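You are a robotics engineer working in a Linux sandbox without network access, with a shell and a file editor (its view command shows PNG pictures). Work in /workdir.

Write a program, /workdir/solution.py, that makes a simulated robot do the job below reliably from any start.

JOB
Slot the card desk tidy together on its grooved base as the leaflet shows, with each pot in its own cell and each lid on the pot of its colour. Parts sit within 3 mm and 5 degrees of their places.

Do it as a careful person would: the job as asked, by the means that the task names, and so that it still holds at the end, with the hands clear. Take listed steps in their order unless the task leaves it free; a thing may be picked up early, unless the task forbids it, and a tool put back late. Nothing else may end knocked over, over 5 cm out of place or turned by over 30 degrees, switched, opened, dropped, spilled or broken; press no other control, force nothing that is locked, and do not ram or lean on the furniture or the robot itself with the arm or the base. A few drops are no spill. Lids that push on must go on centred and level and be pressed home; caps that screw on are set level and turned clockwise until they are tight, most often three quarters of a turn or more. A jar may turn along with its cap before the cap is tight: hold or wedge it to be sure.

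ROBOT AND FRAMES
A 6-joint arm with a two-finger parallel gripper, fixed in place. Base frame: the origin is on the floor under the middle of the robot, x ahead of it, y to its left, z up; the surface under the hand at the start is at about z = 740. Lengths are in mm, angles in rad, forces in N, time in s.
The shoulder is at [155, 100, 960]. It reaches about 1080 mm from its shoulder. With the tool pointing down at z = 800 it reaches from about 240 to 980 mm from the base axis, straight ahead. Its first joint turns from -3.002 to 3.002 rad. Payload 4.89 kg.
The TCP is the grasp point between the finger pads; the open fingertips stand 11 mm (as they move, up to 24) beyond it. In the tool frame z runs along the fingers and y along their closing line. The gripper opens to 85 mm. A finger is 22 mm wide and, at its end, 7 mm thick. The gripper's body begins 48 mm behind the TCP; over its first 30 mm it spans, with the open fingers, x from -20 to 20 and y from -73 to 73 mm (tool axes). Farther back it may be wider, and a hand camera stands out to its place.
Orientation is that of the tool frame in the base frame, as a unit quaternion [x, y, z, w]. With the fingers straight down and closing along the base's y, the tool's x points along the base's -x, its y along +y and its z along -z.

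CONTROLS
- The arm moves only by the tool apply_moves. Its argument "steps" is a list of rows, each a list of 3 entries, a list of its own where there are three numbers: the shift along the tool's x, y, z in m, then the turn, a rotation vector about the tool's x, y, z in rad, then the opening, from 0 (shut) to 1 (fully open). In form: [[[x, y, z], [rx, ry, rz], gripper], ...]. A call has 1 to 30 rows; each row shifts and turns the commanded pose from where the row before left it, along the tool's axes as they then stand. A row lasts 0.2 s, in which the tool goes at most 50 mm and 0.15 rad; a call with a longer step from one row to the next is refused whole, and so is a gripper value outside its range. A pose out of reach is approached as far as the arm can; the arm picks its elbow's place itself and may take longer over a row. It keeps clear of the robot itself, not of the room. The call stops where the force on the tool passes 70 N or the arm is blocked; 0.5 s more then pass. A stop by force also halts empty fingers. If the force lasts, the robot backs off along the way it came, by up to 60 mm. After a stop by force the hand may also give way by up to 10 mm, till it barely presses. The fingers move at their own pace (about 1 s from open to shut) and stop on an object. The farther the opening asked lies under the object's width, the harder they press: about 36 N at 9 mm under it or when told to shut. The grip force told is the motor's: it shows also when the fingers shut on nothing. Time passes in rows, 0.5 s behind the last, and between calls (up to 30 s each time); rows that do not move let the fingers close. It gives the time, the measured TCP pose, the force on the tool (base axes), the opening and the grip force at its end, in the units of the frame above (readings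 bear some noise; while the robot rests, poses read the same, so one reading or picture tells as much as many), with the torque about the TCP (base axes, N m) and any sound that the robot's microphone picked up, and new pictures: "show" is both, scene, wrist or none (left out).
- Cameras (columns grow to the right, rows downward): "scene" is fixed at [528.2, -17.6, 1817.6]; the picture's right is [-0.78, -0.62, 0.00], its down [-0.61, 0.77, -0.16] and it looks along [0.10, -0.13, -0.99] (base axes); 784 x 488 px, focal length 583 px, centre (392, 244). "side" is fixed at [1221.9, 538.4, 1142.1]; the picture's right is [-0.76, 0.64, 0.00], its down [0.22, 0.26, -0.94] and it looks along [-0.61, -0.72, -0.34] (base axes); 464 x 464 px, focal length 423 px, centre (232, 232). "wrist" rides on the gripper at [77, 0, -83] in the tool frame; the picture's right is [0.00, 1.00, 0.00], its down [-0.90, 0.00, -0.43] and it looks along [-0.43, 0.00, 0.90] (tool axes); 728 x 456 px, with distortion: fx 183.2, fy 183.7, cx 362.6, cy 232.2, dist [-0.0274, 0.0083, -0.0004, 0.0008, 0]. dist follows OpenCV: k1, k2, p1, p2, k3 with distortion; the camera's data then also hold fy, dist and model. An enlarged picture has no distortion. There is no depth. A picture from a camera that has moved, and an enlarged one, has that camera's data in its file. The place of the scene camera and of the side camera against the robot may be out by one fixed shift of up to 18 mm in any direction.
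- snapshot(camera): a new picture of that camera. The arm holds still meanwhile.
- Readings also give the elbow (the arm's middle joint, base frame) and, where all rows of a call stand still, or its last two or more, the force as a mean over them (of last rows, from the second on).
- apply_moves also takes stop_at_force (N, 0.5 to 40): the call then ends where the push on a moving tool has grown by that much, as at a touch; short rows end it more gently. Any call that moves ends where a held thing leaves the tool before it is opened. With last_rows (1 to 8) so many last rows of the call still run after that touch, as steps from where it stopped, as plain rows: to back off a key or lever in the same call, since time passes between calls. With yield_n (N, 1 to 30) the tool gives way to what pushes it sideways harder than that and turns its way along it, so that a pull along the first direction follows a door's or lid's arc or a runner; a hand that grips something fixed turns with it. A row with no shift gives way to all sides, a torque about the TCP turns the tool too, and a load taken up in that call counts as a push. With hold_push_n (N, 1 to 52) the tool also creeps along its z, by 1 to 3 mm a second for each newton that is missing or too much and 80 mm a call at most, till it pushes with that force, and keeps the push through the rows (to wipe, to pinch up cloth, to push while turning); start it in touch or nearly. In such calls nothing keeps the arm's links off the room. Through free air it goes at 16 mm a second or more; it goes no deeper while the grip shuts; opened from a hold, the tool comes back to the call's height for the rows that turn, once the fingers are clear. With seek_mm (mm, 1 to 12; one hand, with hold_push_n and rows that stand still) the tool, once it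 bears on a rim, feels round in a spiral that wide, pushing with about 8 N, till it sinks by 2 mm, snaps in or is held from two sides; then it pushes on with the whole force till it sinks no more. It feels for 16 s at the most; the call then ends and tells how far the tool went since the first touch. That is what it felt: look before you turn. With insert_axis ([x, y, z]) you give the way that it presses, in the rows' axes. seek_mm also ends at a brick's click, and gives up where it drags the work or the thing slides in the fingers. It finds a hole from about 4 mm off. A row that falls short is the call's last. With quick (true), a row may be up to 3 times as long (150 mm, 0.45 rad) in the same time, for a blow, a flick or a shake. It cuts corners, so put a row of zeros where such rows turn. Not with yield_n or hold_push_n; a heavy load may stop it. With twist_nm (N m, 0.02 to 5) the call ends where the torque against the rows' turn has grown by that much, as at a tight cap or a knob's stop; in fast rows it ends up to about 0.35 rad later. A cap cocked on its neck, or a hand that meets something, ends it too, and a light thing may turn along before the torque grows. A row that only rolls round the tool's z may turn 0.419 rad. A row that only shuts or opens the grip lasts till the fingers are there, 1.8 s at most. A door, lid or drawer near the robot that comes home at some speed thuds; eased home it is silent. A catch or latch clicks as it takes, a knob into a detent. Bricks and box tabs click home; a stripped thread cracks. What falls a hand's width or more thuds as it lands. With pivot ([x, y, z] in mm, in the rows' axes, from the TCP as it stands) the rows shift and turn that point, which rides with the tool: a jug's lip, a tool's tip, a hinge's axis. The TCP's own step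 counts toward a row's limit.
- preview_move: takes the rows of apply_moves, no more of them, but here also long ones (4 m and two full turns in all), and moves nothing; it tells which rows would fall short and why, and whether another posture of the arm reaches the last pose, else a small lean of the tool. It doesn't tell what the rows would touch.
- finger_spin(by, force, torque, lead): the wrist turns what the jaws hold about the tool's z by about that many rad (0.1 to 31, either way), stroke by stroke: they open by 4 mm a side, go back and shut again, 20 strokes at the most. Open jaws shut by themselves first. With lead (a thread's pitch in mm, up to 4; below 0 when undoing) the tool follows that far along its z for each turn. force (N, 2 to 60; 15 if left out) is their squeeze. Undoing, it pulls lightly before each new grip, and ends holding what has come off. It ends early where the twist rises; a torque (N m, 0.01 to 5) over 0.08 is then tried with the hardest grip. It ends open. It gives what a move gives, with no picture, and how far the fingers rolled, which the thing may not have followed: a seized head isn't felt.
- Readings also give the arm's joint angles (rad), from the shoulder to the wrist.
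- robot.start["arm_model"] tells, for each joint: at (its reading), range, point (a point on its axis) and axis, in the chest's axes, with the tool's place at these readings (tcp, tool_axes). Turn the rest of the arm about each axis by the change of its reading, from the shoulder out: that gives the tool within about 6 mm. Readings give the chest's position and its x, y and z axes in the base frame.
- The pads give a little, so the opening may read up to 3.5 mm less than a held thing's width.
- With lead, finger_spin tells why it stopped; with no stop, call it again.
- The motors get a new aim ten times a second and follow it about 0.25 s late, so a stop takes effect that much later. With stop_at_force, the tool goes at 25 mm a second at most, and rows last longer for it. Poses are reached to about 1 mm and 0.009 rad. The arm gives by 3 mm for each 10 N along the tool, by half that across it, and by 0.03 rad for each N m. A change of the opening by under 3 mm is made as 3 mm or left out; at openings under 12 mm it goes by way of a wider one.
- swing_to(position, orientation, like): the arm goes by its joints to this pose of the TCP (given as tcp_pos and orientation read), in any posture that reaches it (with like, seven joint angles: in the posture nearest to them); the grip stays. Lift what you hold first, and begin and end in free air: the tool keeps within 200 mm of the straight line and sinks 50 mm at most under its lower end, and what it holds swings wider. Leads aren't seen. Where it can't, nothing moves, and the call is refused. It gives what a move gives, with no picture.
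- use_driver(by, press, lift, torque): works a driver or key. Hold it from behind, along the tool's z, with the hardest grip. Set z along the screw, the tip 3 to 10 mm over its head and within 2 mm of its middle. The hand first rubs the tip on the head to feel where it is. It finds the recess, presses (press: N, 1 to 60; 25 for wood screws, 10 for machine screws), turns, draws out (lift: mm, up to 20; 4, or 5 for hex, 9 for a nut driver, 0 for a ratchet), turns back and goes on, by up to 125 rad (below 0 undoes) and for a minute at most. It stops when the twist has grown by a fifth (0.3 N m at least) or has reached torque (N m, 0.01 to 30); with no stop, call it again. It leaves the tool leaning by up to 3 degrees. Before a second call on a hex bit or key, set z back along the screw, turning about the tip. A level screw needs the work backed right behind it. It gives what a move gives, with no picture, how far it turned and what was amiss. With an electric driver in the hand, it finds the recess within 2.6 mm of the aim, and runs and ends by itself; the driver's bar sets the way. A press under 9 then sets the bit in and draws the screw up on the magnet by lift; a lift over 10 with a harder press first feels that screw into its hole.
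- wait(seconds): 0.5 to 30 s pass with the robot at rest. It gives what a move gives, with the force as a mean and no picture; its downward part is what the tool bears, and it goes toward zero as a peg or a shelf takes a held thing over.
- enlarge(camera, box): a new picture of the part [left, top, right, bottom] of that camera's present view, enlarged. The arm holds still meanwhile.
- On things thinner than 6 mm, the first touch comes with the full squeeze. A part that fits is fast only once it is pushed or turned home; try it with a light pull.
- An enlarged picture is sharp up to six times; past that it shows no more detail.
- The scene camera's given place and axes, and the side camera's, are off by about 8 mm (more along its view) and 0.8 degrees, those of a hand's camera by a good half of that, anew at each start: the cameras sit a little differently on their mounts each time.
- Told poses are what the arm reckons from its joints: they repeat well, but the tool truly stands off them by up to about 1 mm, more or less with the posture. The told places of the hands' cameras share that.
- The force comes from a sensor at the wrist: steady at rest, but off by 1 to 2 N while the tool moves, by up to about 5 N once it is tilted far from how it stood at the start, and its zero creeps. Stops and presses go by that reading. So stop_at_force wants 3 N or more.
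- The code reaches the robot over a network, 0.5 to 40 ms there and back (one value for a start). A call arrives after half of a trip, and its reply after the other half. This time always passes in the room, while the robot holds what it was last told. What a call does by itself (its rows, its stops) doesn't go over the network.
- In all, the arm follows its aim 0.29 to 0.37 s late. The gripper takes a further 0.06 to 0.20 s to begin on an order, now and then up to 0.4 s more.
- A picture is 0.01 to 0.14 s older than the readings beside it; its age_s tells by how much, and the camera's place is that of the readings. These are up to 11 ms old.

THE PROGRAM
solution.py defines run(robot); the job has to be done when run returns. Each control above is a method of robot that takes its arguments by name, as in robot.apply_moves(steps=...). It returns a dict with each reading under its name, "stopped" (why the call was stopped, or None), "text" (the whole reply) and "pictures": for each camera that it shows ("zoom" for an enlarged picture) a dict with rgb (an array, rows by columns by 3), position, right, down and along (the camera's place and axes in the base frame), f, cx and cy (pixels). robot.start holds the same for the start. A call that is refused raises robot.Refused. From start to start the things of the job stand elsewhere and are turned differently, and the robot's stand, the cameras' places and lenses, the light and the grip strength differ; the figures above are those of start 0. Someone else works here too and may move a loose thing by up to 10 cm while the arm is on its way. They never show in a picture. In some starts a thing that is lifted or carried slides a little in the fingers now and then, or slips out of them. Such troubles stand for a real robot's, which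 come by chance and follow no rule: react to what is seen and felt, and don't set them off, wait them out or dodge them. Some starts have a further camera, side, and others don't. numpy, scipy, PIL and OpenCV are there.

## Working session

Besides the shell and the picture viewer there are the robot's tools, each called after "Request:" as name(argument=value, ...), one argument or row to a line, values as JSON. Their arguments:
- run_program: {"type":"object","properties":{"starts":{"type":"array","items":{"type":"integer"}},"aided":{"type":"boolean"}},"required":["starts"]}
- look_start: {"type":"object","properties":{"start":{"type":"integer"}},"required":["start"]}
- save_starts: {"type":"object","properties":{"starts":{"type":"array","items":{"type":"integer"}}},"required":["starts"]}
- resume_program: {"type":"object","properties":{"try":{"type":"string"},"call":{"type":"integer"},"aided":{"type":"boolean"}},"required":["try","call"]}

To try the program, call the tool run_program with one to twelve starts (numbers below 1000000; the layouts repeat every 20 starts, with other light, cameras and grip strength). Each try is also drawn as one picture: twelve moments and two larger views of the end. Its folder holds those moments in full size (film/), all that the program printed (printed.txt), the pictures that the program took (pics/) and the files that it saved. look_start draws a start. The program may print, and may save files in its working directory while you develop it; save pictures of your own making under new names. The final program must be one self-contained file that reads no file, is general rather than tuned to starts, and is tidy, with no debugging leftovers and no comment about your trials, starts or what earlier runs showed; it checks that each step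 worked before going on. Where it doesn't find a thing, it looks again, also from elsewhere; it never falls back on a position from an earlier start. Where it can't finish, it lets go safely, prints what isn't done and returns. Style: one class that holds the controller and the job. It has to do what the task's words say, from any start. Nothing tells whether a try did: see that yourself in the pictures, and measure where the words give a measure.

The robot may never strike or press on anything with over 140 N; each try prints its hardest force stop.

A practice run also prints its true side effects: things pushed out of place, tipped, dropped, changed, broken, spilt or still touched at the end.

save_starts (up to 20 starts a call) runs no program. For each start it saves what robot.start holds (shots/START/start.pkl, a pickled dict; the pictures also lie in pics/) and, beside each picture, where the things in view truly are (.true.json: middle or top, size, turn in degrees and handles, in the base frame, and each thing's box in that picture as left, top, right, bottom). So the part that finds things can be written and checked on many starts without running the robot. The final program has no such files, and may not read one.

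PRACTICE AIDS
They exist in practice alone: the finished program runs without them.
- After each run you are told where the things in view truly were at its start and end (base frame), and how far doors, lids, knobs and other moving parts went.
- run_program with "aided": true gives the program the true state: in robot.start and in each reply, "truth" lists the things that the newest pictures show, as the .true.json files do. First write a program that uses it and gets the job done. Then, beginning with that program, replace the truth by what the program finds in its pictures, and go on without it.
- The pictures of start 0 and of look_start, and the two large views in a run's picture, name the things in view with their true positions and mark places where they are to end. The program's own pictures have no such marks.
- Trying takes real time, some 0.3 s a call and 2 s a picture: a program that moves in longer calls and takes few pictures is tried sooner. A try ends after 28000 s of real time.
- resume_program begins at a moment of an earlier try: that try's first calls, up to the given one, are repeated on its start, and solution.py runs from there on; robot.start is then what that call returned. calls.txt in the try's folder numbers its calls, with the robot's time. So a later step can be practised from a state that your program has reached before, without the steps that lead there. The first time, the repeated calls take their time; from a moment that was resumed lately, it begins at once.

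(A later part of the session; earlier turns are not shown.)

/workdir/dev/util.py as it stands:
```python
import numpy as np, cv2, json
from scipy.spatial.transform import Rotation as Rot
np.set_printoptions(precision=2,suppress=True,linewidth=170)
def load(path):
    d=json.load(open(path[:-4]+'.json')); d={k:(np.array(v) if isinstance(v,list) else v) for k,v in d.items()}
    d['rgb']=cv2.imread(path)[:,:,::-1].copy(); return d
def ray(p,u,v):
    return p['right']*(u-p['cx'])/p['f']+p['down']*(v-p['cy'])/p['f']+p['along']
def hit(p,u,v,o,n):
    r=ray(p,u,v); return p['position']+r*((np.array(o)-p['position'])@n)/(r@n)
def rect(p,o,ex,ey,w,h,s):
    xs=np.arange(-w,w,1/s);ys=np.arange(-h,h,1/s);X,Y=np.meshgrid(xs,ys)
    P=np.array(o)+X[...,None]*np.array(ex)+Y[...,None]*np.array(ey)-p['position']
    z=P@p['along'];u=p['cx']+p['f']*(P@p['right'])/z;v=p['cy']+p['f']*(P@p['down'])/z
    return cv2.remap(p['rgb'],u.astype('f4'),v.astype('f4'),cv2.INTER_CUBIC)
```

```bash
cd /workdir; cat dev/src/d_arm.py; sed -n 1,330p dev/src/e_job.py
```

```text
from c_pictures import *


# ---------------------------------------------------------------- hand and arm

CAMERA = pose((77, 0, -83), np.array([[0, 1, 0], [-0.9023, 0, -0.431], [-0.431, 0, 0.9023]]).T)
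HOUSING = [box(20, 38, (-49, -78)), box(30, 50, (-78, -103)), box(38, 38, (-103, -200)),
           box((-55, -30), 17, (-85, -121))]
CAMERA_BOXES = [box((62, 98), 14, (-84, -118)), box((38, 70), 10, (-102, -136))]


def fingertip(gap):
    """How far the fingertips stand beyond the TCP."""
    return np.interp(gap, (0, 21, 58, FULL_GAP), (24, 23.5, 19, 11))


def finger_boxes(gap):
    tip, face, elbow = fingertip(gap), gap / 2, np.interp(gap, (0, 21, FULL_GAP), (62, 66, 75))
    boxes = []
    for side in (-1, 1):
        boxes += [box(11, (side * face, side * (face + 7)), (tip, tip - 38)),
                  box(7.5, (side * face, side * (face + 13.5)), (tip - 6, tip - 42)),
                  box(17.5, (side * face, side * min(face + 32, elbow)), (tip - 39, tip - 52)),
                  box(17.5, (side * 4, side * min(face + 44, elbow)), (tip - 52, -55)),
                  box(19, (side * 4, side * elbow), (-52, -92))]
    return boxes


def hand_boxes(gap):
    return finger_boxes(gap) + HOUSING + CAMERA_BOXES


def measure_arm(start):
    """The arm's link lengths and joint ranges, from the robot's own model of it."""
    model = start["arm_model"]
    points, axes, tcp = np.array(model["point"]), np.array(model["axis"]), np.array(model["tcp"])
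    foot, shoulder, _, elbow, wrist, knuckle, _ = points
    across, forward = axes[1], -axes[5]
    centre = knuckle + forward * ((tcp - knuckle) @ forward)
    upper, fore = length(np.cross([elbow - shoulder, wrist - elbow], across))
    return Record(foot=foot + start["chest position"], upper=upper, fore=fore, aside=(centre - foot) @ across,
                  link=length(centre - knuckle), hand=length(tcp - centre), offset=(knuckle - wrist) @ across,
                  most_roll=model["range"][6][1] - 0.06)


def wrist_axes(arm, positions, pointing):
    """The wrist's centre, the shoulder's axis and the fifth joint's axis for TCPs and tool z axes."""
    centre = positions - arm.hand * pointing
    x, y = (centre - arm.foot)[:, :2].T
    bearing = np.arctan2(y, x) - np.arcsin(np.minimum(arm.aside / np.hypot(x, y), 1))
    across = np.column_stack([-np.sin(bearing), np.cos(bearing), 0 * bearing])
    return centre, across, unit(np.cross(across, pointing))


def posture(arm, tools):
    """For tool poses: whether the arm reaches them, the last joint's angle, and points along the links."""
    pointing, sideways = tools[:, :3, 2], tools[:, :3, 0]
    centre, across, fifth = wrist_axes(arm, tools[:, :3, 3], pointing)
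    knuckle = centre + arm.link * fifth
    span = knuckle - arm.aside * across - arm.foot
    far = length(span)
    along = (far ** 2 + arm.upper ** 2 - arm.fore ** 2) / (2 * far)
    rise = np.sqrt(np.maximum(arm.upper ** 2 - along ** 2, 0))
    elbow = arm.foot + unit(span) * along[:, None] + np.cross(unit(span), across) * rise[:, None]
    wrist = knuckle - arm.offset * across
    roll = np.arctan2((np.cross(fifth, sideways) * pointing).sum(1), (fifth * sideways).sum(1))
    reached = ((far < arm.upper + arm.fore - 12) & (far > 150) & (np.abs(roll) < arm.most_roll)
               & (np.abs((across * pointing).sum(1)) < 0.9) & (length((centre - arm.foot)[:, :2]) > arm.aside + 70))
    links = [centre, knuckle] + [wrist + t * (elbow - wrist) for t in np.linspace(0, 1, 5)]
    return Record(reached=reached, roll=roll, links=np.stack(links, axis=1))


def swing(arm, start, goal, fineness=1):
    """Poses from start to goal, round the arm's foot and without passing the last joint's stop."""
    rolls = posture(arm, np.array([start, goal])).roll
    ends = np.array([start[:3, 3], goal[:3, 3]]) - arm.foot
    bearings = np.unwrap(np.arctan2(ends[:, 1], ends[:, 0]))
    t = np.linspace(0, 1, 1001)[:, None]
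    blend = np.hstack([1 - t, t])
    radius, bearing, roll = blend @ length(ends[:, :2]), blend @ bearings, (blend @ rolls)[:, None]
    positions = arm.foot + np.column_stack([radius * np.cos(bearing), radius * np.sin(bearing), blend @ ends[:, 2]])
    pointing = unit(blend @ np.array([start[:3, 2], goal[:3, 2]]))
    fifth = wrist_axes(arm, positions, pointing)[2]
    sideways = np.cos(roll) * fifth + np.sin(roll) * np.cross(pointing, fifth)
    axes = np.stack([sideways, np.cross(pointing, sideways), pointing], axis=-1)
    turned = Rotation.from_matrix(axes[:-1].transpose(0, 2, 1) @ axes[1:]).magnitude()
    rows = np.cumsum(np.maximum(length(np.diff(positions, axis=0)) / 44, turned / 0.13)) * fineness
    chosen = np.searchsorted(rows, np.linspace(0, rows[-1], int(rows[-1]) + 2)[1:]) + 1
    return [pose(positions[k], axes[k]) for k in chosen]


def line(start, goal, stride=25.0):
    """Poses along the straight way from start to goal."""
    distance, angle = apart(start, goal)
    count = max(1, int(np.ceil(max(distance / stride, angle / 0.1) - 1e-6)))
    change = twist(inverse(start) @ goal)
    return [nudged(start, change * (k + 1) / count) for k in range(count)]
from d_arm import *


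# ---------------------------------------------------------------- the job

TABLE = box(3000, 3000, (0, TABLE_Z))
CLUTTER = box(3000, 3000, (0, 840))  # Loose things stand no higher than this.
LINK_RADIUS = 55.0
STANDOFF, HOVER = 45.0, 25.0
ATTEMPTS = 4


class Setback(Exception):
    """A step did not work."""


class DeskTidy:
    """Controls the robot and builds the desk tidy."""

    def __init__(self, robot):
        self.robot, self.arm = robot, measure_arm(robot.start)
        self.mounts = {"wrist": np.eye(4), "scene": np.eye(4)}
        self.gains = {"wrist": 1.0, "scene": 1.0}
        self.base = self.rack = self.leaflet = self.held = None
        self.parts = [Record(name=name, form=form, colour=colour, place=place, pose=None, views=[], seated=False)
                      for name, form, colour, place in leaflet_steps()]
        self.rng = np.random.default_rng(0)
        self.setbacks = 0
        self.opening = FULL_GAP
        self.read(robot.start)

    # ------------------------------------------------------------ moving

    def read(self, reply):
        self.tool = pose(reply["tcp_pos"], Rotation.from_quat(reply["orientation"]).as_matrix())
        self.gap = reply["finger_gap"]

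    def move(self, poses, gap=None, **guard):
        """Takes the tool through the poses. Tells whether something stopped it."""
        self.opening = self.opening if gap is None else gap
        steps = [twist(inverse(A) @ B) for A, B in zip([self.tool] + poses, poses)]
        rows = [[(step[:3] / 1000).tolist(), step[3:].tolist(), self.opening / FULL_GAP] for step in steps]
        for first in range(0, len(rows), 30):
            reply = self.robot.apply_moves(steps=rows[first:first + 30], **guard)
            self.read(reply)
            if self.held and self.gap < 0.4 * self.held.grip.width:
                self.held.part.pose, self.held.part.views, self.held = None, [], None
                raise Setback("it slipped out of the fingers")
            if reply["stopped"]:
                return True
        return False

    def go(self, goal, stride=30.0):
        if self.move(line(self.tool, goal, stride) + [goal]):
            raise Setback("the arm was stopped on its way")

    def feel(self, goal, force, stride=4.0):
        """Goes slowly towards goal. Tells whether it met something first."""
        return self.move(line(self.tool, goal, stride), stop_at_force=force)

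    def set_gap(self, gap):
        self.move([self.tool], gap)

    def load(self):
        """The boxes of what the hand holds, in the tool's frame."""
        return placed(self.held.pose, [self.held.part.form.bounds]) if self.held else []

    def travel(self, goal, gap=None):
        """Goes up, across above the things on the table, and down to goal."""
        boxes = hand_boxes(max(self.gap, gap or 0)) + self.load()
        obstacles = [CLUTTER] + self.leaflet_boxes(15)
        for level in range(800, 1300, 10):
            start, end = (raised(T, max(0, level - T[2, 3])) for T in (self.tool, goal))
            way = swing(self.arm, start, end, 2)
            if clearance(np.array([start] + way), boxes, [CLUTTER]).min() > 15 and (
                    clearance(np.array(way), boxes, obstacles).min() > min(
                        10, clearance(np.array([self.tool, goal]), boxes, obstacles[1:]).min() - 1)):
                break
        else:
            raise Setback("there is no free way")
        if start[2, 3] > self.tool[2, 3] + 2:
            self.go(start)
        if self.move(swing(self.arm, self.tool, end) + [end], gap) or apart(self.tool, end)[0] > 10:
            raise Setback("the arm did not get to where it was sent")
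        if end[2, 3] > goal[2, 3] + 2 and self.feel(goal, 8, 10.0):
            raise Setback("something is in the way")

    def settle(self, point, target, ways, tolerance):
        """Brings a point of the tool to target along the given ways; the arm's aim goes in coarse steps."""
        for attempt in range(8):
            miss = (target - apply(self.tool, point)) @ ways @ ways.T
            if length(miss) < tolerance + 0.05 * attempt:
                break
            self.move([shifted(self.tool, miss)] * 2)

    def seek(self, way, radius):
        """Feels round for the opening while pushing lightly along way."""
        self.move([self.tool] * 2, hold_push_n=8, seek_mm=radius, insert_axis=(way @ self.tool[:3, :3]).tolist())

    # ------------------------------------------------------------ what stands where

    def leaflet_boxes(self, margin=0.0):
        if self.leaflet is None:
            return []
        return [(middle, half + margin) for middle, half in placed(self.leaflet, LEAFLET_BOXES)]

    def things(self, *without, base=True):
        """The boxes of all that is known to stand on the table."""
        boxes = placed(self.base, BASE.boxes) * base + placed(self.rack, RACK_BOXES)
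        for part in self.parts:
            if part.pose is not None and not any(part is other for other in without):
                boxes += placed(part.pose, part.form.model.boxes)
        return boxes

    def room(self, tools, boxes, obstacles):
        """The room round the hand and the arm at each of the tool poses; negative where they cannot be."""
        arm = posture(self.arm, tools)
        room = np.where(arm.reached, distances(arm.links, obstacles).min((1, 2)) - LINK_RADIUS, -1.0)
        room[room > 0] = np.minimum(room[room > 0], clearance(tools[room > 0], boxes, obstacles))
        return room

    # ------------------------------------------------------------ looking

    def look(self, middle, span, camera="wrist"):
        """A picture, enlarged to show what lies within span of middle."""
        lens = self.robot.start["pictures"][camera]
        eye = self.tool @ CAMERA if camera == "wrist" else make_view(lens).told
        whole = Record(pose=eye @ self.mounts[camera], f=lens["f"], centre=np.array([lens["cx"], lens["cy"]]))
        size = np.array(lens["rgb"].shape[1::-1])
        share = np.clip(2 * span * lens["f"] / max(apply(inverse(whole.pose), middle)[2], 1) / size[1], 1 / 6, 1)
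        corner = np.clip(project(whole, middle) - share * size / 2, 0, (1 - share) * size)
        frame = [int(edge) for edge in (*corner, *(corner + share * size))]
        picture = self.robot.enlarge(camera=camera, box=frame)["pictures"]["zoom"]
        screens = finger_boxes(self.gap) + HOUSING + (CAMERA_BOXES if camera == "scene" else [])
        return make_view(picture, self.mounts[camera], self.gains[camera],
                         placed(self.tool, screens) + self.leaflet_boxes())

    def closeup(self, point):
        """A view past the fingertips of what lies round the point."""
        x, y, z = apply(inverse(self.tool), point)
        return self.look(apply(self.tool, (np.clip(x, 10, 30), y, z)), 65)

    def visit(self, middle, span, earlier=(), subject=None, height=0.0):
        """Looks at a spot with the hand's camera, from a free side and otherwise than the earlier views."""
        boxes, tools = hand_boxes(FULL_GAP) + self.load(), []
        for yaw, pitch in product(np.radians(np.arange(0, 360, 15)), np.radians((20, 10, 0, -10, -20, -30))):
            tool = downward(yaw=yaw, pitch=pitch)
            tool = raised(tool, 858 + height - corners(placed(tool, boxes))[:, 2].min())
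            eye = tool @ CAMERA
            tools.append(shifted(tool, middle - eye[:3, 3] - eye[:3, 2] * (middle[2] - eye[2, 3]) / eye[2, 2]))
        tools = np.array(tools)
        eyes, rolls = tools @ CAMERA, posture(self.arm, np.array([self.tool, *tools])).roll
        cost = 3 * np.abs(tools[:, 2, 0]) + 0.4 * np.abs(rolls[1:] - rolls[0])
        cost += 100 * (self.room(tools, boxes, [TABLE] + self.leaflet_boxes(15)) < 15)
        for offset in product((-15, 15), (-15, 15), [0]):
            cost += 2 * hidden(eyes[:, :3, 3], np.tile(middle + offset, (len(eyes), 1)),
                               self.things(subject) + self.leaflet_boxes())
        for view in earlier:
            cost += 4 * np.exp(2 * (np.einsum("nij,ij->n", eyes[:, :3, :3], view.pose[:3, :3]) - 3))
        if cost.min() >= 100:
            raise Setback("it is out of the camera's reach")
        self.travel(tools[cost.argmin()], None if self.held else FULL_GAP)
        return self.look(middle, span)

    def survey(self):
        """Finds the base, the rack and the leaflet in the scene camera's picture."""
        picture, home = self.robot.start["pictures"]["scene"], self.tool
        for turn in (0.7, -0.7, 1.2, -1.2, None):
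            view = make_view(picture)
            base = scan(view, BASE_PATTERN, cast(view, view.centre, BASE_Z), 600, np.radians(np.arange(0, 360, 3)))
            view.gains = self.gains["scene"] = white_balance(view, base.pose)
            rack, leaflet = find_rack(view, base.pose[:3, 3]), find_leaflet(view, base.pose[:3, 3])
            if base.support > 0.45 and rack.support > 0.42 and leaflet.support > 0.3:
                self.base, self.rack, self.leaflet = base.pose, rack.pose, leaflet.pose
                return
            if turn is None:
                raise Setback("the base, the rack and the leaflet are not all in sight")
            self.go(raised(self.tool, max(0, 1080 - self.tool[2, 3])))
            self.move(swing(self.arm, self.tool, flat(0, 0, self.tool[2, 3] - home[2, 3], turn) @ home))
            picture = self.robot.snapshot(camera="scene")["pictures"]["scene"]

    def calibrate(self):
        """Finds how the hand's camera sits on its mount, and the base's true pose, from views all round it."""
        views, found, guess = [], [], self.base
        while len(found) < 6:
            if len(views) == 10:
                raise Setback("the base is not seen clearly")
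            views.append(self.visit(guess[:3, 3], 100 if found else 150, views, height=40 * (len(views) % 2 == 0)))
            if not found:
                yaws = heading(guess) + np.radians(np.arange(-30, 31, 2))
                guess = max((scan(views[-1], BASE_PATTERN, guess[:3, 3] + UP * dz, 130, yaws) for dz in (-12, 0, 12)),
                            key=lambda hit: hit.support).pose
            sighting = fit(views[-1:], BASE, guess, (8, 8, 8, 0.02, 0.02, 0.03), climbs=2)
            if sighting.support > 0.55:
                found.append(sighting)
        matches = [sighting.matches[0] for sighting in found]
        guess = flat(*np.median([s.pose[:2, 3] for s in found], axis=0), BASE_Z, heading(found[0].pose))
        sigma = np.array([10, 10, 10, 0.02, 0.02, 0.02, 10, 10, 1, 0.004, 0.004, 0.05] + [0.4] * 3 * len(matches))

        def residuals(x):
            x = x * sigma
            for match, sway in zip(matches, x[12:].reshape(-1, 3)):
                match.view.pose = shifted(nudged(match.view.told, x[:6]), sway)
            return misses(matches, nudged(guess, x[6:12]))

        x = solve(residuals, np.zeros(len(sigma)), (100, 40, 15, 5, 2, 1, 1, 1))
        if np.abs(x[12:]).max() > 4 or np.median(np.abs(residuals(x))) > 0.8:
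            raise Setback("the views of the base do not agree")
        base = nudged(guess, (x * sigma)[6:12])
        offset = pose((base[:3, 3] - self.base[:3, 3]) * (1, 1, 0))
        self.mounts["wrist"] = nudged(np.eye(4), (x * sigma)[:6])
        self.gains["wrist"] = white_balance(matches[0].view, base)
        self.base, self.rack, self.leaflet = flat(*base[:3, 3], heading(base)), offset @ self.rack, offset @ self.leaflet
        told = make_view(self.robot.start["pictures"]["scene"]).told
        self.mounts["scene"] = inverse(told) @ offset @ told

    def find_walls(self):
        """Measures the rack and notes which wall stands in which lane."""
        lanes = [flat(0, y, 0) for y in LANES]
        model, views = joined([(lane, form.model) for lane, form in zip(lanes, RACKED)]), []
        for _ in range(3):
            views.append(self.visit(apply(self.rack, (0, 0, 45)), 130, views))
            found = fit(views[-1:], model, self.rack, (8, 8, 1, 0.004, 0.004, 0.03), placed(self.rack, RACK_BOXES), 2)
            if found.support > 0.5:
                break
        else:
            raise Setback("the rack is not seen clearly")
        self.rack = flat(*found.pose[:2, 3], BOARD_Z, heading(found.pose))
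        for lane, form in zip(lanes, RACKED):
            part = next(part for part in self.parts if part.form is form and part.pose is None)
            part.pose, part.views = self.rack @ lane, views[-1:]

    def notice(self, view):
        """Measures the loose pots and lids that a view of the hand's camera shows."""
        for colour in PAINTS:
            loose = [part for part in self.parts if part.colour == colour and not part.seated]
            for outline in blobs(view, colour_mask(view, colour), 600, 12000):
                if len(shown(view, cast(view, outline, BASE_Z))) < 0.8 * len(outline):
                    continue
                if any(part.colour == colour and part.views and outline_misfit(view, part.form, part.pose, outline) < 2
                       for part in self.parts):
                    continue
                others = self.things(*loose)
                options = [(recognise(view, part.form, colour, outline, others), part) for part in loose]
                found, part = max(options, key=lambda option: option[0].merit, default=(None, None))
                if part and found.merit > 0.6:
                    part.pose, part.views = found.pose, [view]

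    def sightings(self, part):
        """Spots where the scene camera shows the part's colour, the likeliest first."""
        middle = apply(self.base, (120, 0, 0))
        view, spots = self.look(middle, 380, "scene"), []
        known = [centre(other) for other in self.parts if other.colour == part.colour and other.views]
        for outline in blobs(view, colour_mask(view, part.colour), 300, 12000):
            spot = cast(view, outline.mean(0), BASE_Z + 10)
            if len(shown(view, spot[None])) and all(length((spot - other)[:2]) > 25 for other in known):
                spots.append((match_outline(view, part.form, outline)[1][0] + length(spot - middle) / 300, spot))
        return [spot for _, spot in sorted(spots, key=lambda entry: entry[0])]

    def locate(self, part):
        """Looks for a loose pot or lid: where it was, where its colour shows, and then all over the table."""
        views = []
        spots = [centre(part)] if part.pose is not None else []
        part.pose, part.views = None, []
        for source in (lambda: spots, lambda: self.sightings(part)[:3], lambda: self.sightings(part)[:3]):
            for spot in source():
                views.append(self.visit(spot, 100, views, part))
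                self.notice(views[-1])
                if part.views:
                    return
        raise Setback("it is not in sight")

    def take_stock(self):
        """Finds the pots and lids, so that the hand can keep clear of them."""
        for part in self.parts:
            if not part.views:
                with suppress(Setback):
                    self.locate(part)

    def measure(self, part, view, sigma):
        """Refines a part's pose with a new view. Tells whether the view bears it out."""
        others = self.things(part)
        found = fit([view], part.form.model, part.pose, sigma, others)
        share = coverage(view, part.form, part.colour, found.pose, others)
        if found.support < 0.45 or share is not None and share < 0.6:
            return False
        part.pose, part.views = found.pose, [view]
        return True

    # ------------------------------------------------------------ picking up

    def effort(self, tools, gap, obstacles):
        """How awkward it is to come to each of the tool poses along the fingers; infinite where it can't be done."""
        boxes = hand_boxes(gap)
        stages = [tools @ pose((0, 0, -back)) for back in (0, 15, 30, STANDOFF)]
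        stages.append(raised(stages[-1], 70))
        room = np.min([self.room(stage, boxes, obstacles + [TABLE] + self.leaflet_boxes()) for stage in stages], axis=0)
        cost = np.maximum(5 - room, 0) + np.maximum(25 - clearance(tools, boxes, self.leaflet_boxes()), 0) / 5
        cost += 2 * (1 + tools[:, 2, 2]) + np.maximum(np.abs(posture(self.arm, tools).roll) - 2.7, 0) * 10
        return np.where(room > 1, cost, np.inf)

    def placings(self, part, holds, gap):
        """For tool poses in the part's frame, the effort to seat it in each of its turns."""
        goals = np.array([self.base @ part.place @ turn for turn in part.form.turns])
        tools = (goals[None] @ holds[:, None]).reshape(-1, 4, 4)
        efforts = self.effort(tools, gap, self.things(part))
        lifted = posture(self.arm, raised(tools, part.form.entry + HOVER + 60)).reached
        return np.where(lifted, efforts, np.inf).reshape(len(holds), -1)

    def choose_grip(self, part):
        grips = part.form.grips
        holds, gap = np.array([grip.pose for grip in grips]), max(grip.gap for grip in grips)
        cost = self.effort(part.pose @ holds, gap, self.things()) + self.placings(part, holds, gap).min(1)
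        cost += [grip.cost for grip in grips] + self.setbacks * self.rng.uniform(0, 1.5, len(grips))
        if np.isinf(cost.min()):
            raise Setback("there is no way to take hold of it")
        return grips[cost.argmin()]

    def pick(self, part):
        grip = self.choose_grip(part)
        self.travel(backed(part.pose @ grip.pose, STANDOFF), grip.gap)
        view = self.closeup(centre(part))
        if not self.measure(part, view, part.form.play):
            part.views = []
            raise Setback("it is no longer where it was")
        tool = part.pose @ grip.pose
        if apart(backed(tool, STANDOFF), self.tool)[0] > 8:
            raise Setback("it has shifted")
        self.go(backed(tool, STANDOFF - 5))
        if self.feel(tool, 6):
```

```bash
cd /workdir; sed -n 330,800p dev/src/e_job.py; cat dev/debug.py dev/build.py dev/show.py dev/ed.py
```

```text
        if self.feel(tool, 6):
            part.views = []
            raise Setback("the fingers met something")
        self.settle((0, 0, 0), tool[:3, 3], np.eye(3), 1.0)
        self.set_gap(grip.squeeze)
        if abs(self.gap - grip.width) > 0.6 * min(grip.width, 6):
            part.views = []
            raise Setback("the fingers missed it")
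        # The pads square the part up between them.
        askew = twist(inverse(tool) @ self.tool) * (1, 0, 1, 0, 1, part.form is LID)
        self.held = Record(part=part, grip=grip, pose=inverse(nudged(grip.pose, askew)))
        part.pose, part.views = None, []
        self.go(raised(self.tool, 15), 5.0)

    # ------------------------------------------------------------ putting in place

    def check_hold(self, view):
        """Measures how the part sits in the fingers."""
        held, form = self.held, self.held.part.form
        model = joined([(held.pose, form.model)])
        found = fit([view], model, self.tool, (3, 0.5, 3, 0.005, 0.06, 0.05 if form is LID else 0.004), climbs=2)
        if "wall" in form.kind:
            found = fit([view], model, self.tool, (0.1, 0.5, 0.1, 0.005, 0.0005, 0.004))
        held.pose = inverse(self.tool) @ found.pose @ held.pose

    def socket(self, part, view):
        """The part's place, as the things that it goes into are seen to stand."""
        kinds = {"long wall": (), "short wall": ("long wall",), "pot": ("long wall", "short wall"), "lid": ("pot",)}
        mates = [other for other in self.parts if other.seated and other.form.kind in kinds[part.form.kind]
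                 and (part.form is not LID or other.colour == part.colour)]
        back = inverse(part.place)
        model = joined([(back @ other.place, other.form.model) for other in mates] or [(back, BASE)])
        others = self.things(*mates, base=bool(mates)) + placed(self.tool @ self.held.pose, part.form.model.boxes)
        found = fit([view], model, self.base @ part.place, (2, 2, 0.5, 0.003, 0.003, 0.02), others)
        if found.support < 0.4:
            raise Setback("its place is not seen clearly")
        return found.pose

    def tip_in(self, goal):
        """Sets a long wall's near corner into the groove, draws it to the groove's end and lowers the wall."""
        hold = inverse(self.held.pose)
        side = np.sign(apply(hold, (20, 0, 0))[0])
        corner, along = np.array([side * LONG_WALL.half[0], 0, 0]), side * goal[:3, 0]
        point = apply(self.held.pose, corner)
        tilted = goal @ pose(corner, (0, side * np.radians(3.5), 0)) @ pose(-corner) @ hold
        self.go(shifted(tilted, (GROOVE_DEPTH + 4) * UP - 2.5 * along), 10.0)
        self.settle(point, apply(goal, corner), goal[:3, 1:2], 0.2)

        def height():
            return apply(self.tool, point)[2] - goal[2, 3]

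        self.feel(raised(self.tool, 4 - height()), 4, 2.0)
        if height() > GROOVE_DEPTH - 2.5:
            self.seek(-UP, 3)
            if height() > GROOVE_DEPTH - 2.5:
                raise Setback("it did not find the groove")
        self.feel(shifted(self.tool, along * (1.5 + (apply(goal, corner) - apply(self.tool, point)) @ along)), 3, 1.0)
        now = apply(self.tool, point)
        self.go(pose(now + UP * (3 - height()), goal[:3, :3]) @ pose(-corner) @ hold, 4.0)
        self.feel(raised(self.tool, -height() - 3), 6, 2.0)
        if height() > 2.5:
            raise Setback("it did not go down into the groove")
        self.move([shifted(self.tool, 0.5 * UP - along)])

    def push_in(self, goal):
        """Lowers a short wall, a pot or a lid straight into its place."""
        form, point = self.held.part.form, self.held.pose[:3, 3]
        self.go(raised(goal, form.entry + 4) @ inverse(self.held.pose), 10.0)
        self.settle(point, goal[:3, 3], goal[:3, :2], 0.6 if form is SHORT_WALL else 0.35)

        def height():
            return apply(self.tool, point)[2] - goal[2, 3]

        for attempt in range(3):
            self.feel(raised(self.tool, -height() - 3), form.press, 3.0)
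            if height() < 1.8:
                return
            if attempt < 2:
                self.seek(-UP, 3 + attempt)
        raise Setback("it did not go home")

    def release(self):
        part, hold, self.held = self.held.part, self.held, None
        part.pose = self.tool @ hold.pose
        self.set_gap(hold.grip.gap)
        self.go(backed(self.tool, STANDOFF), 10.0)

    def put(self, part):
        form = part.form
        efforts = self.placings(part, inverse(self.held.pose)[None], self.held.grip.gap)[0]
        turn = form.turns[efforts.argmin()]
        goal = self.base @ part.place @ turn
        self.travel(raised(goal, form.entry + HOVER) @ inverse(self.held.pose))
        view = self.closeup(apply(goal, UP * (form.entry + HOVER)))
        self.check_hold(view)
        goal = self.socket(part, view) @ turn
        (self.tip_in if form is LONG_WALL else self.push_in)(goal)
        self.release()
        part.pose = goal
        self.go(raised(self.tool, 40))
        self.inspect(part, self.look(centre(part), 95))

    def inspect(self, part, view):
        """Measures the base and a part on it, and notes whether the part is in its place."""
        seated = [other for other in self.parts if other.seated]
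        found = fit([view], BASE, self.base, (1.5, 1.5, 0.05, 0.0002, 0.0002, 0.01), self.things(base=False))
        if found.support > 0.5 and found.asked > 40:
            for other in seated:
                other.pose = found.pose @ inverse(self.base) @ other.pose
            self.base = found.pose
        if not self.measure(part, view, part.form.play):
            part.views = []
            raise Setback("it is not seen in its place")
        middle = part.form.bounds[0]
        distance, angle = min((apart(self.base @ part.place @ turn @ middle, part.pose @ middle)
                               for turn in part.form.turns), key=lambda error: error[1])
        part.seated = distance < 2.6 and angle < np.radians(2.5 if part.form is LONG_WALL else 4.2)
        if not part.seated:
            raise Setback(f"it sits {distance:.1f} mm and {np.degrees(angle):.1f} degrees off its place")

    # ------------------------------------------------------------ the whole job

    def persist(self, name, step):
        """Does a step until it works."""
        for self.setbacks in range(ATTEMPTS):
            try:
                return step()
            except (Setback, self.robot.Refused) as trouble:
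                print(f"{name}: {trouble}")
        raise Setback(f"gave up on the {name}")

    def install(self, part):
        if not self.held:
            if self.opening < 12:
                self.set_gap(15.0)
            if not part.views:
                self.locate(part)
            self.pick(part)
        self.put(part)

    def run(self):
        try:
            self.survey()
            self.persist("base", self.calibrate)
            self.persist("rack", self.find_walls)
            self.take_stock()
            for part in self.parts:
                self.persist(part.name, lambda: self.install(part))
        except Setback as trouble:
            print(trouble)
        missing = [part.name for part in self.parts if not part.seated]
        print("Not in place: " + ", ".join(missing) if missing else "The desk tidy is complete.")


def run(robot):
    DeskTidy(robot).run()
import pickle, time, traceback
np.set_printoptions(precision=2, suppress=True, linewidth=200)
DEG = np.array([1, 1, 1, 57.3, 57.3, 57.3])
_fit = fit
LOG, VIEWS = [], {}
def fit(views, model, guess, sigma, others=(), climbs=1):
    r = _fit(views, model, guess, sigma, others, climbs)
    import sys
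    caller = sys._getframe(1).f_code.co_name
    LOG.append(dict(caller=caller, views=[(getattr(v, 'n', -1), v.pose, v.gains, v.screens) for v in views], model=model,
                    guess=guess, sigma=sigma, others=list(others), climbs=climbs, pose=r.pose, support=r.support))
    if caller != 'recognise':
        print(f'      fit#{len(LOG) - 1} {caller} pic {[getattr(v, "n", -1) for v in views]} sup {r.support:.2f}/{r.asked}', twist(inverse(guess) @ r.pose) * DEG)
    return r
_recognise = recognise
def recognise(view, form, colour, outline, others):
    r = _recognise(view, form, colour, outline, others)
    print(f'      recognise pic {view.n} {colour} {form.kind} merit {r.merit:.2f} at', apply(r.pose, form.bounds[0][:3, 3]), f'tilt {np.degrees(np.arccos(r.pose[2, 2])):.0f}')
    return r

class Spy:
    clock = 0
    def __init__(s, robot):
        s.robot, s.start, s.Refused, s.n, s.last = robot, robot.start, robot.Refused, 0, robot.start
    def __getattr__(s, name):
        def call(**k):
            s.n += 1
            s.last = getattr(s.robot, name)(**k)
            s.clock = s.last.get('clock', s.clock)
            return s.last
        return call

class Debug(DeskTidy):
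    goal = None
    def say(s, *a):
        print(f'[{s.robot.n} t{s.robot.clock:.0f} c{time.process_time():.0f}]', *a, flush=True)
    def move(s, poses, gap=None, **guard):
        try:
            return super().move(poses, gap, **guard)
        finally:
            r = s.robot.last
            if s.goal is not None and s.held:
                s.say('   ', {k: v for k, v in guard.items() if k != 'insert_axis'} or '', 'in goal', twist(inverse(s.goal) @ s.tool @ s.held.pose) * DEG,
                      'F', r['force'], 'gap', r['finger_gap'], (r['stopped'] or '')[:40])
            elif r['stopped']:
                s.say('    stopped', r['stopped'][:200], s.tool[:3, 3], 'F', r['force'], 'gap', r['finger_gap'])
    def look(s, middle, span, camera='wrist'):
        v = super().look(middle, span, camera); v.n = s.robot.n; VIEWS[v.n] = (v.pose, v.gains, v.screens)
        return v
    def tip_in(s, goal):
        s.goal = goal
        try: super().tip_in(goal)
        finally: s.goal = None
    def push_in(s, goal):
        s.goal = goal
        try: super().push_in(goal)
        finally: s.goal = None
    def choose_grip(s, part):
        g = super().choose_grip(part)
        s.say(part.name, 'at', centre(part), 'grip', g.pose[:3, 3], 'z', g.pose[:3, 2], 'x', g.pose[:3, 0])
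        return g
    def calibrate(s):
        super().calibrate()
        s.say('mount', twist(s.mounts['wrist']) * DEG, 'base', twist(s.base) * DEG, 'gains', s.gains)
    def inspect(s, part, view):
        try: super().inspect(part, view)
        finally:
            if part.pose is not None:
                m = part.form.bounds[0]
                e = min((twist(inverse(s.base @ part.place @ m) @ part.pose @ t @ m) for t in part.form.turns), key=lambda e: length(e[3:]))
                s.say('INSPECT', part.name, part.seated, e * DEG)

def run(robot):
    t0 = time.time()
    job = Debug(Spy(robot))
    try:
        job.run()
    except Exception:
        traceback.print_exc(file=__import__('sys').stdout)
    job.say('END real', round(time.time() - t0), 'base', twist(job.base) * DEG if job.base is not None else None)
    plain = lambda x: {k: plain(v) for k, v in vars(x).items()} if isinstance(x, Record) else x
    pickle.dump(dict(log=[{k: plain(v) for k, v in e.items()} for e in LOG], views=VIEWS, mounts=job.mounts, gains=job.gains, base=job.base, rack=job.rack, leaflet=job.leaflet), open('log.pkl', 'wb'))
import sys,re,glob
text=''
for f in sorted(glob.glob('/workdir/dev/src/[a-z]_*.py')):
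    s=open(f).read()
    s=re.sub(r'\Afrom [a-z]_\w+ import \*\n','',s)
    text+=s
if len(sys.argv)>1:
    for name in sys.argv[1:]: text+='\n\n'+open(f'/workdir/dev/{name}.py').read()
open('/workdir/solution.py','w').write(text)
print(len(text.splitlines()),'lines')
"""show.py RUN cols scale item...   item = fit number, or pN for the picture of call N"""
import sys,glob,pickle;sys.path[:0]=['/workdir/dev/src','/workdir/dev']
from e_job import *
from util import load
DEG=np.array([1,1,1,57.3,57.3,57.3])
class Run:
    def __init__(s,n):
        n,_,k=str(n).partition('_');s.dir=glob.glob(f'/workdir/runs/{int(n):03d}_start{k or "*"}')[0]
        try: s.d=pickle.load(open(s.dir+'/log.pkl','rb'));s.log=s.d['log']
        except FileNotFoundError: s.d=None
        calls=[int(l.split()[0]) for l in open(s.dir+'/calls.txt') if 'enlarge' in l]
        files=sorted(glob.glob(s.dir+'/pics/*zoom.png'),key=lambda f:int(f.split('/')[-1].split('_')[0]))
        s.files=dict(zip(calls[::-1],files[::-1]))
    def view(s,n):
        v=make_view(load(s.files[n]));v.n=n
        if s.d and 'views' in s.d and n in s.d['views']: v.pose,v.gains,v.screens=s.d['views'][n]
        elif s.d:
            cam='scene' if v.told[2,3]>1400 else 'wrist';v.pose=v.told@s.d['mounts'][cam];v.gains=s.d['gains'][cam]
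        return v
    def entry(s,k):
        e=Record(**s.log[k]);e.model=Record(**e.model);vs=[]
        for n,T,g,sc in e.views:
            v=s.view(n);v.pose,v.gains,v.screens=T,g,sc;vs.append(v)
        e.views=vs;return e
def image(v): return np.clip(255*(v.image/255)**0.75,0,255).astype('u1').copy()
def draw(im,v,model,T,others=(),col=(0,255,0)):
    ch=visible_edges(v,model,T,others,5000)
    for p in project(v,apply(T,model.points[ch])): cv2.circle(im,(int(p[0]*16),int(p[1]*16)),16,col,-1,cv2.LINE_AA,4)
    return im
def sheet(ims,cols,sc,out='/workdir/pics/a.png'):
    H=max(i.shape[0] for i,_ in ims);W=max(i.shape[1] for i,_ in ims);o=[]
    for i,t in ims:
        p=np.zeros((H,W,3),'u1');p[:i.shape[0],:i.shape[1]]=i
        p=cv2.resize(p,None,fx=sc,fy=sc,interpolation=cv2.INTER_AREA if sc<1 else cv2.INTER_CUBIC);cv2.putText(p,t,(3,14),0,0.45,(255,255,0),1);o.append(p)
    while len(o)%cols:o.append(o[0]*0)
    cv2.imwrite(out,np.vstack([np.hstack(o[k:k+cols]) for k in range(0,len(o),cols)])[:,:,::-1])
if __name__=='__main__':
    R=Run(sys.argv[1]);ims=[]
    for a in sys.argv[4:]:
        if a[0]=='p': ims.append((image(R.view(int(a[1:]))),a))
        else:
            e=R.entry(int(a));v=e.views[-1];ims.append((draw(image(v),v,e.model,e.pose,e.others),f'#{a} {e.caller} p{v.n} {e.support:.2f}'))
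    sheet(ims,int(sys.argv[2]),float(sys.argv[3]))
def edit(p,pairs):
    p='/workdir/dev/'+p;s=open(p).read()
    for a,b in pairs:
        assert s.count(a)==1,(a,s.count(a))
        s=s.replace(a,b)
    open(p,'w').write(s)
def swap(p,start,end,new):
    p='/workdir/dev/'+p;s=open(p).read()
    assert s.count(start)==1,(start,s.count(start))
    a=s.index(start);b=s.index(end,a+1) if end else len(s)
    open(p,'w').write(s[:a]+new+s[b:])
```

```bash
cd /workdir; ls runs; cat dev/t_plan.py; cat dev/util.py; ls shots/16; python3 -c "
import json
d=json.load(open('shots/16/pics/000_scene.true.json'))
print(json.dumps(d)[:3000])"
```

```text
002_start1
003_start1
004_start1
005_start1
006_start1
007_start1
008_start1
010_start0
011_start2
011_start3
011_start4
import sys,time,pickle,json;sys.path.insert(0,'dev/src')
from e_job import *
np.set_printoptions(precision=1,suppress=True,linewidth=170)
C={**pickle.load(open('dev/coarse0.pkl','rb')),**pickle.load(open('dev/coarse20.pkl','rb'))}
def make(s):
    st=pickle.load(open(f'shots/{s}/start.pkl','rb'))
    j=DeskTidy(Record(start=st));b,r,l=C[s]
    t=json.load(open(f'shots/{s}/pics/000_scene.true.json'))['things']
    B=[x for x in t if x['name']=='grooved base'][0]
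    off=pose(np.array(B['centre'][:2]+[0])-b.pose[:3,3]*[1,1,0])
    j.base,j.rack,j.leaflet=off@b.pose,off@r.pose,off@l.pose
    for y,form in zip(LANES,RACKED):
        next(p for p in j.parts if p.form is form and p.pose is None).pose=j.rack@flat(0,y,0)
    for x in t:
        for p in j.parts:
            if p.name==x['name'].replace('card ',''):
                p.pose=flat(*x['centre'],np.radians(x['yaw']))@inverse(p.form.bounds[0])
    return j
if __name__=='__main__':
  for s in range(int(sys.argv[1]),int(sys.argv[2])):
    j=make(s);out=[];t0=time.time()
    for p in j.parts:
        if p.pose is not None:
            try:
                g=j.choose_grip(p);H=g.pose[None]
                out.append(f"{p.name[:5]}:{g.cost:.0f}/{j.effort(p.pose@H,g.gap,j.things())[0]:.0f}/{j.placings(p,H,g.gap).min():.0f}")
            except Setback as e: out.append(p.name+' NONE')
        p.pose=j.base@p.place;p.seated=True
    print(s,' '.join(out),round(time.time()-t0,1),flush=True)
import numpy as np, cv2, json
from scipy.spatial.transform import Rotation as Rot
np.set_printoptions(precision=2,suppress=True,linewidth=170)
def load(path):
    d=json.load(open(path[:-4]+'.json')); d={k:(np.array(v) if isinstance(v,list) else v) for k,v in d.items()}
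    d['rgb']=cv2.imread(path)[:,:,::-1].copy(); return d
def ray(p,u,v):
    return p['right']*(u-p['cx'])/p['f']+p['down']*(v-p['cy'])/p['f']+p['along']
def hit(p,u,v,o,n):
    r=ray(p,u,v); return p['position']+r*((np.array(o)-p['position'])@n)/(r@n)
def rect(p,o,ex,ey,w,h,s):
    xs=np.arange(-w,w,1/s);ys=np.arange(-h,h,1/s);X,Y=np.meshgrid(xs,ys)
    P=np.array(o)+X[...,None]*np.array(ex)+Y[...,None]*np.array(ey)-p['position']
    z=P@p['along'];u=p['cx']+p['f']*(P@p['right'])/z;v=p['cy']+p['f']*(P@p['down'])/z
    return cv2.remap(p['rgb'],u.astype('f4'),v.astype('f4'),cv2.INTER_CUBIC)
pics
start.pkl
{"time_s": 0.0, "things": [{"name": "grooved base", "centre": [672.0, -119.0, 749.0], "size": [200.0, 146.0, 18.0], "yaw": -146.0, "tilt": 0, "foot_top_z": [740.0, 758.0], "box": [258, 158, 387, 277]}, {"name": "long card wall", "centre": [887.0, 3.0, 775.0], "size": [176.0, 3.0, 52.0], "yaw": -142.0, "tilt": 0, "foot_top_z": [749.0, 801.0], "box": [196, 99, 272, 159]}, {"name": "long card wall", "centre": [908.0, -23.0, 775.0], "size": [176.0, 3.0, 52.0], "yaw": -142.0, "tilt": 0, "foot_top_z": [749.0, 801.0], "box": [208, 87, 283, 146]}, {"name": "long card wall", "centre": [929.0, -50.0, 775.0], "size": [176.0, 3.0, 52.0], "yaw": -142.0, "tilt": 0, "foot_top_z": [749.0, 801.0], "box": [219, 74, 293, 134]}, {"name": "short card wall", "centre": [803.0, 110.0, 770.0], "size": [126.0, 3.0, 42.0], "yaw": -142.0, "tilt": 0, "foot_top_z": [749.0, 791.0], "box": [158, 158, 215, 203]}, {"name": "short card wall", "centre": [824.0, 83.0, 770.0], "size": [126.0, 3.0, 42.0], "yaw": -142.0, "tilt": 0, "foot_top_z": [749.0, 791.0], "box": [171, 145, 227, 190]}, {"name": "short card wall", "centre": [845.0, 57.0, 770.0], "size": [126.0, 3.0, 42.0], "yaw": -142.0, "tilt": 0, "foot_top_z":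 [749.0, 791.0], "box": [183, 132, 239, 177]}, {"name": "short card wall", "centre": [866.0, 30.0, 770.0], "size": [126.0, 3.0, 42.0], "yaw": -142.0, "tilt": 0, "foot_top_z": [749.0, 791.0], "box": [195, 120, 250, 164]}, {"name": "teal card pot", "centre": [514.0, -594.0, 763.0], "size": [45.0, 45.0, 92.0], "yaw": -65.0, "tilt": 90, "foot_top_z": [740.0, 785.0], "box": [562, 195, 621, 251]}, {"name": "orange card pot", "centre": [826.0, -155.0, 779.0], "size": [45.0, 45.0, 78.0], "yaw": -30.0, "tilt": 0, "foot_top_z": [740.0, 818.0], "box": [303, 111, 336, 156]}, {"name": "blue card pot", "centre": [504.0, -335.0, 778.0], "size": [45.0, 45.0, 58.0], "yaw": -134.0, "tilt": 0, "foot_top_z": [749.0, 807.0], "box": [443, 241, 480, 283]}, {"name": "blue card lid", "centre": [225.0, -372.0, 753.0], "size": [45.0, 45.0, 26.0], "yaw": -26.0, "tilt": 0, "foot_top_z": [740.0, 766.0], "box": [518, 398, 548, 430]}, {"name": "red card pot", "centre": [574.0, -250.0, 778.0], "size": [45.0, 45.0, 58.0], "yaw": 52.0, "tilt": 0, "foot_top_z": [749.0, 807.0], "box": [389, 218, 422, 260]}, {"name": "red card lid", "centre": [415.0, -191.0, 753.0], "size": [45.0, 45.0, 26.0], "yaw": 122.0, "tilt": 0, "foot_top_z": [740.0, 766.0], "box": [380, 318, 416, 354]}, {"name": "yellow card pot", "centre": [627.0, -531.0, 769.0], "size": [45.0, 45.0, 58.0], "yaw": -155.0, "tilt": 0, "foot_top_z": [740.0, 798.0], "box": [518, 156, 559, 199]}, {"name": "yellow card lid", "centre": [540.0, -402.0, 762.0], "size": [45.0, 45.0, 26.0], "yaw": -118.0, "tilt": 0, "foot_top_z": [749.0, 775.0], "box": [474, 225, 502, 252]}]}
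```

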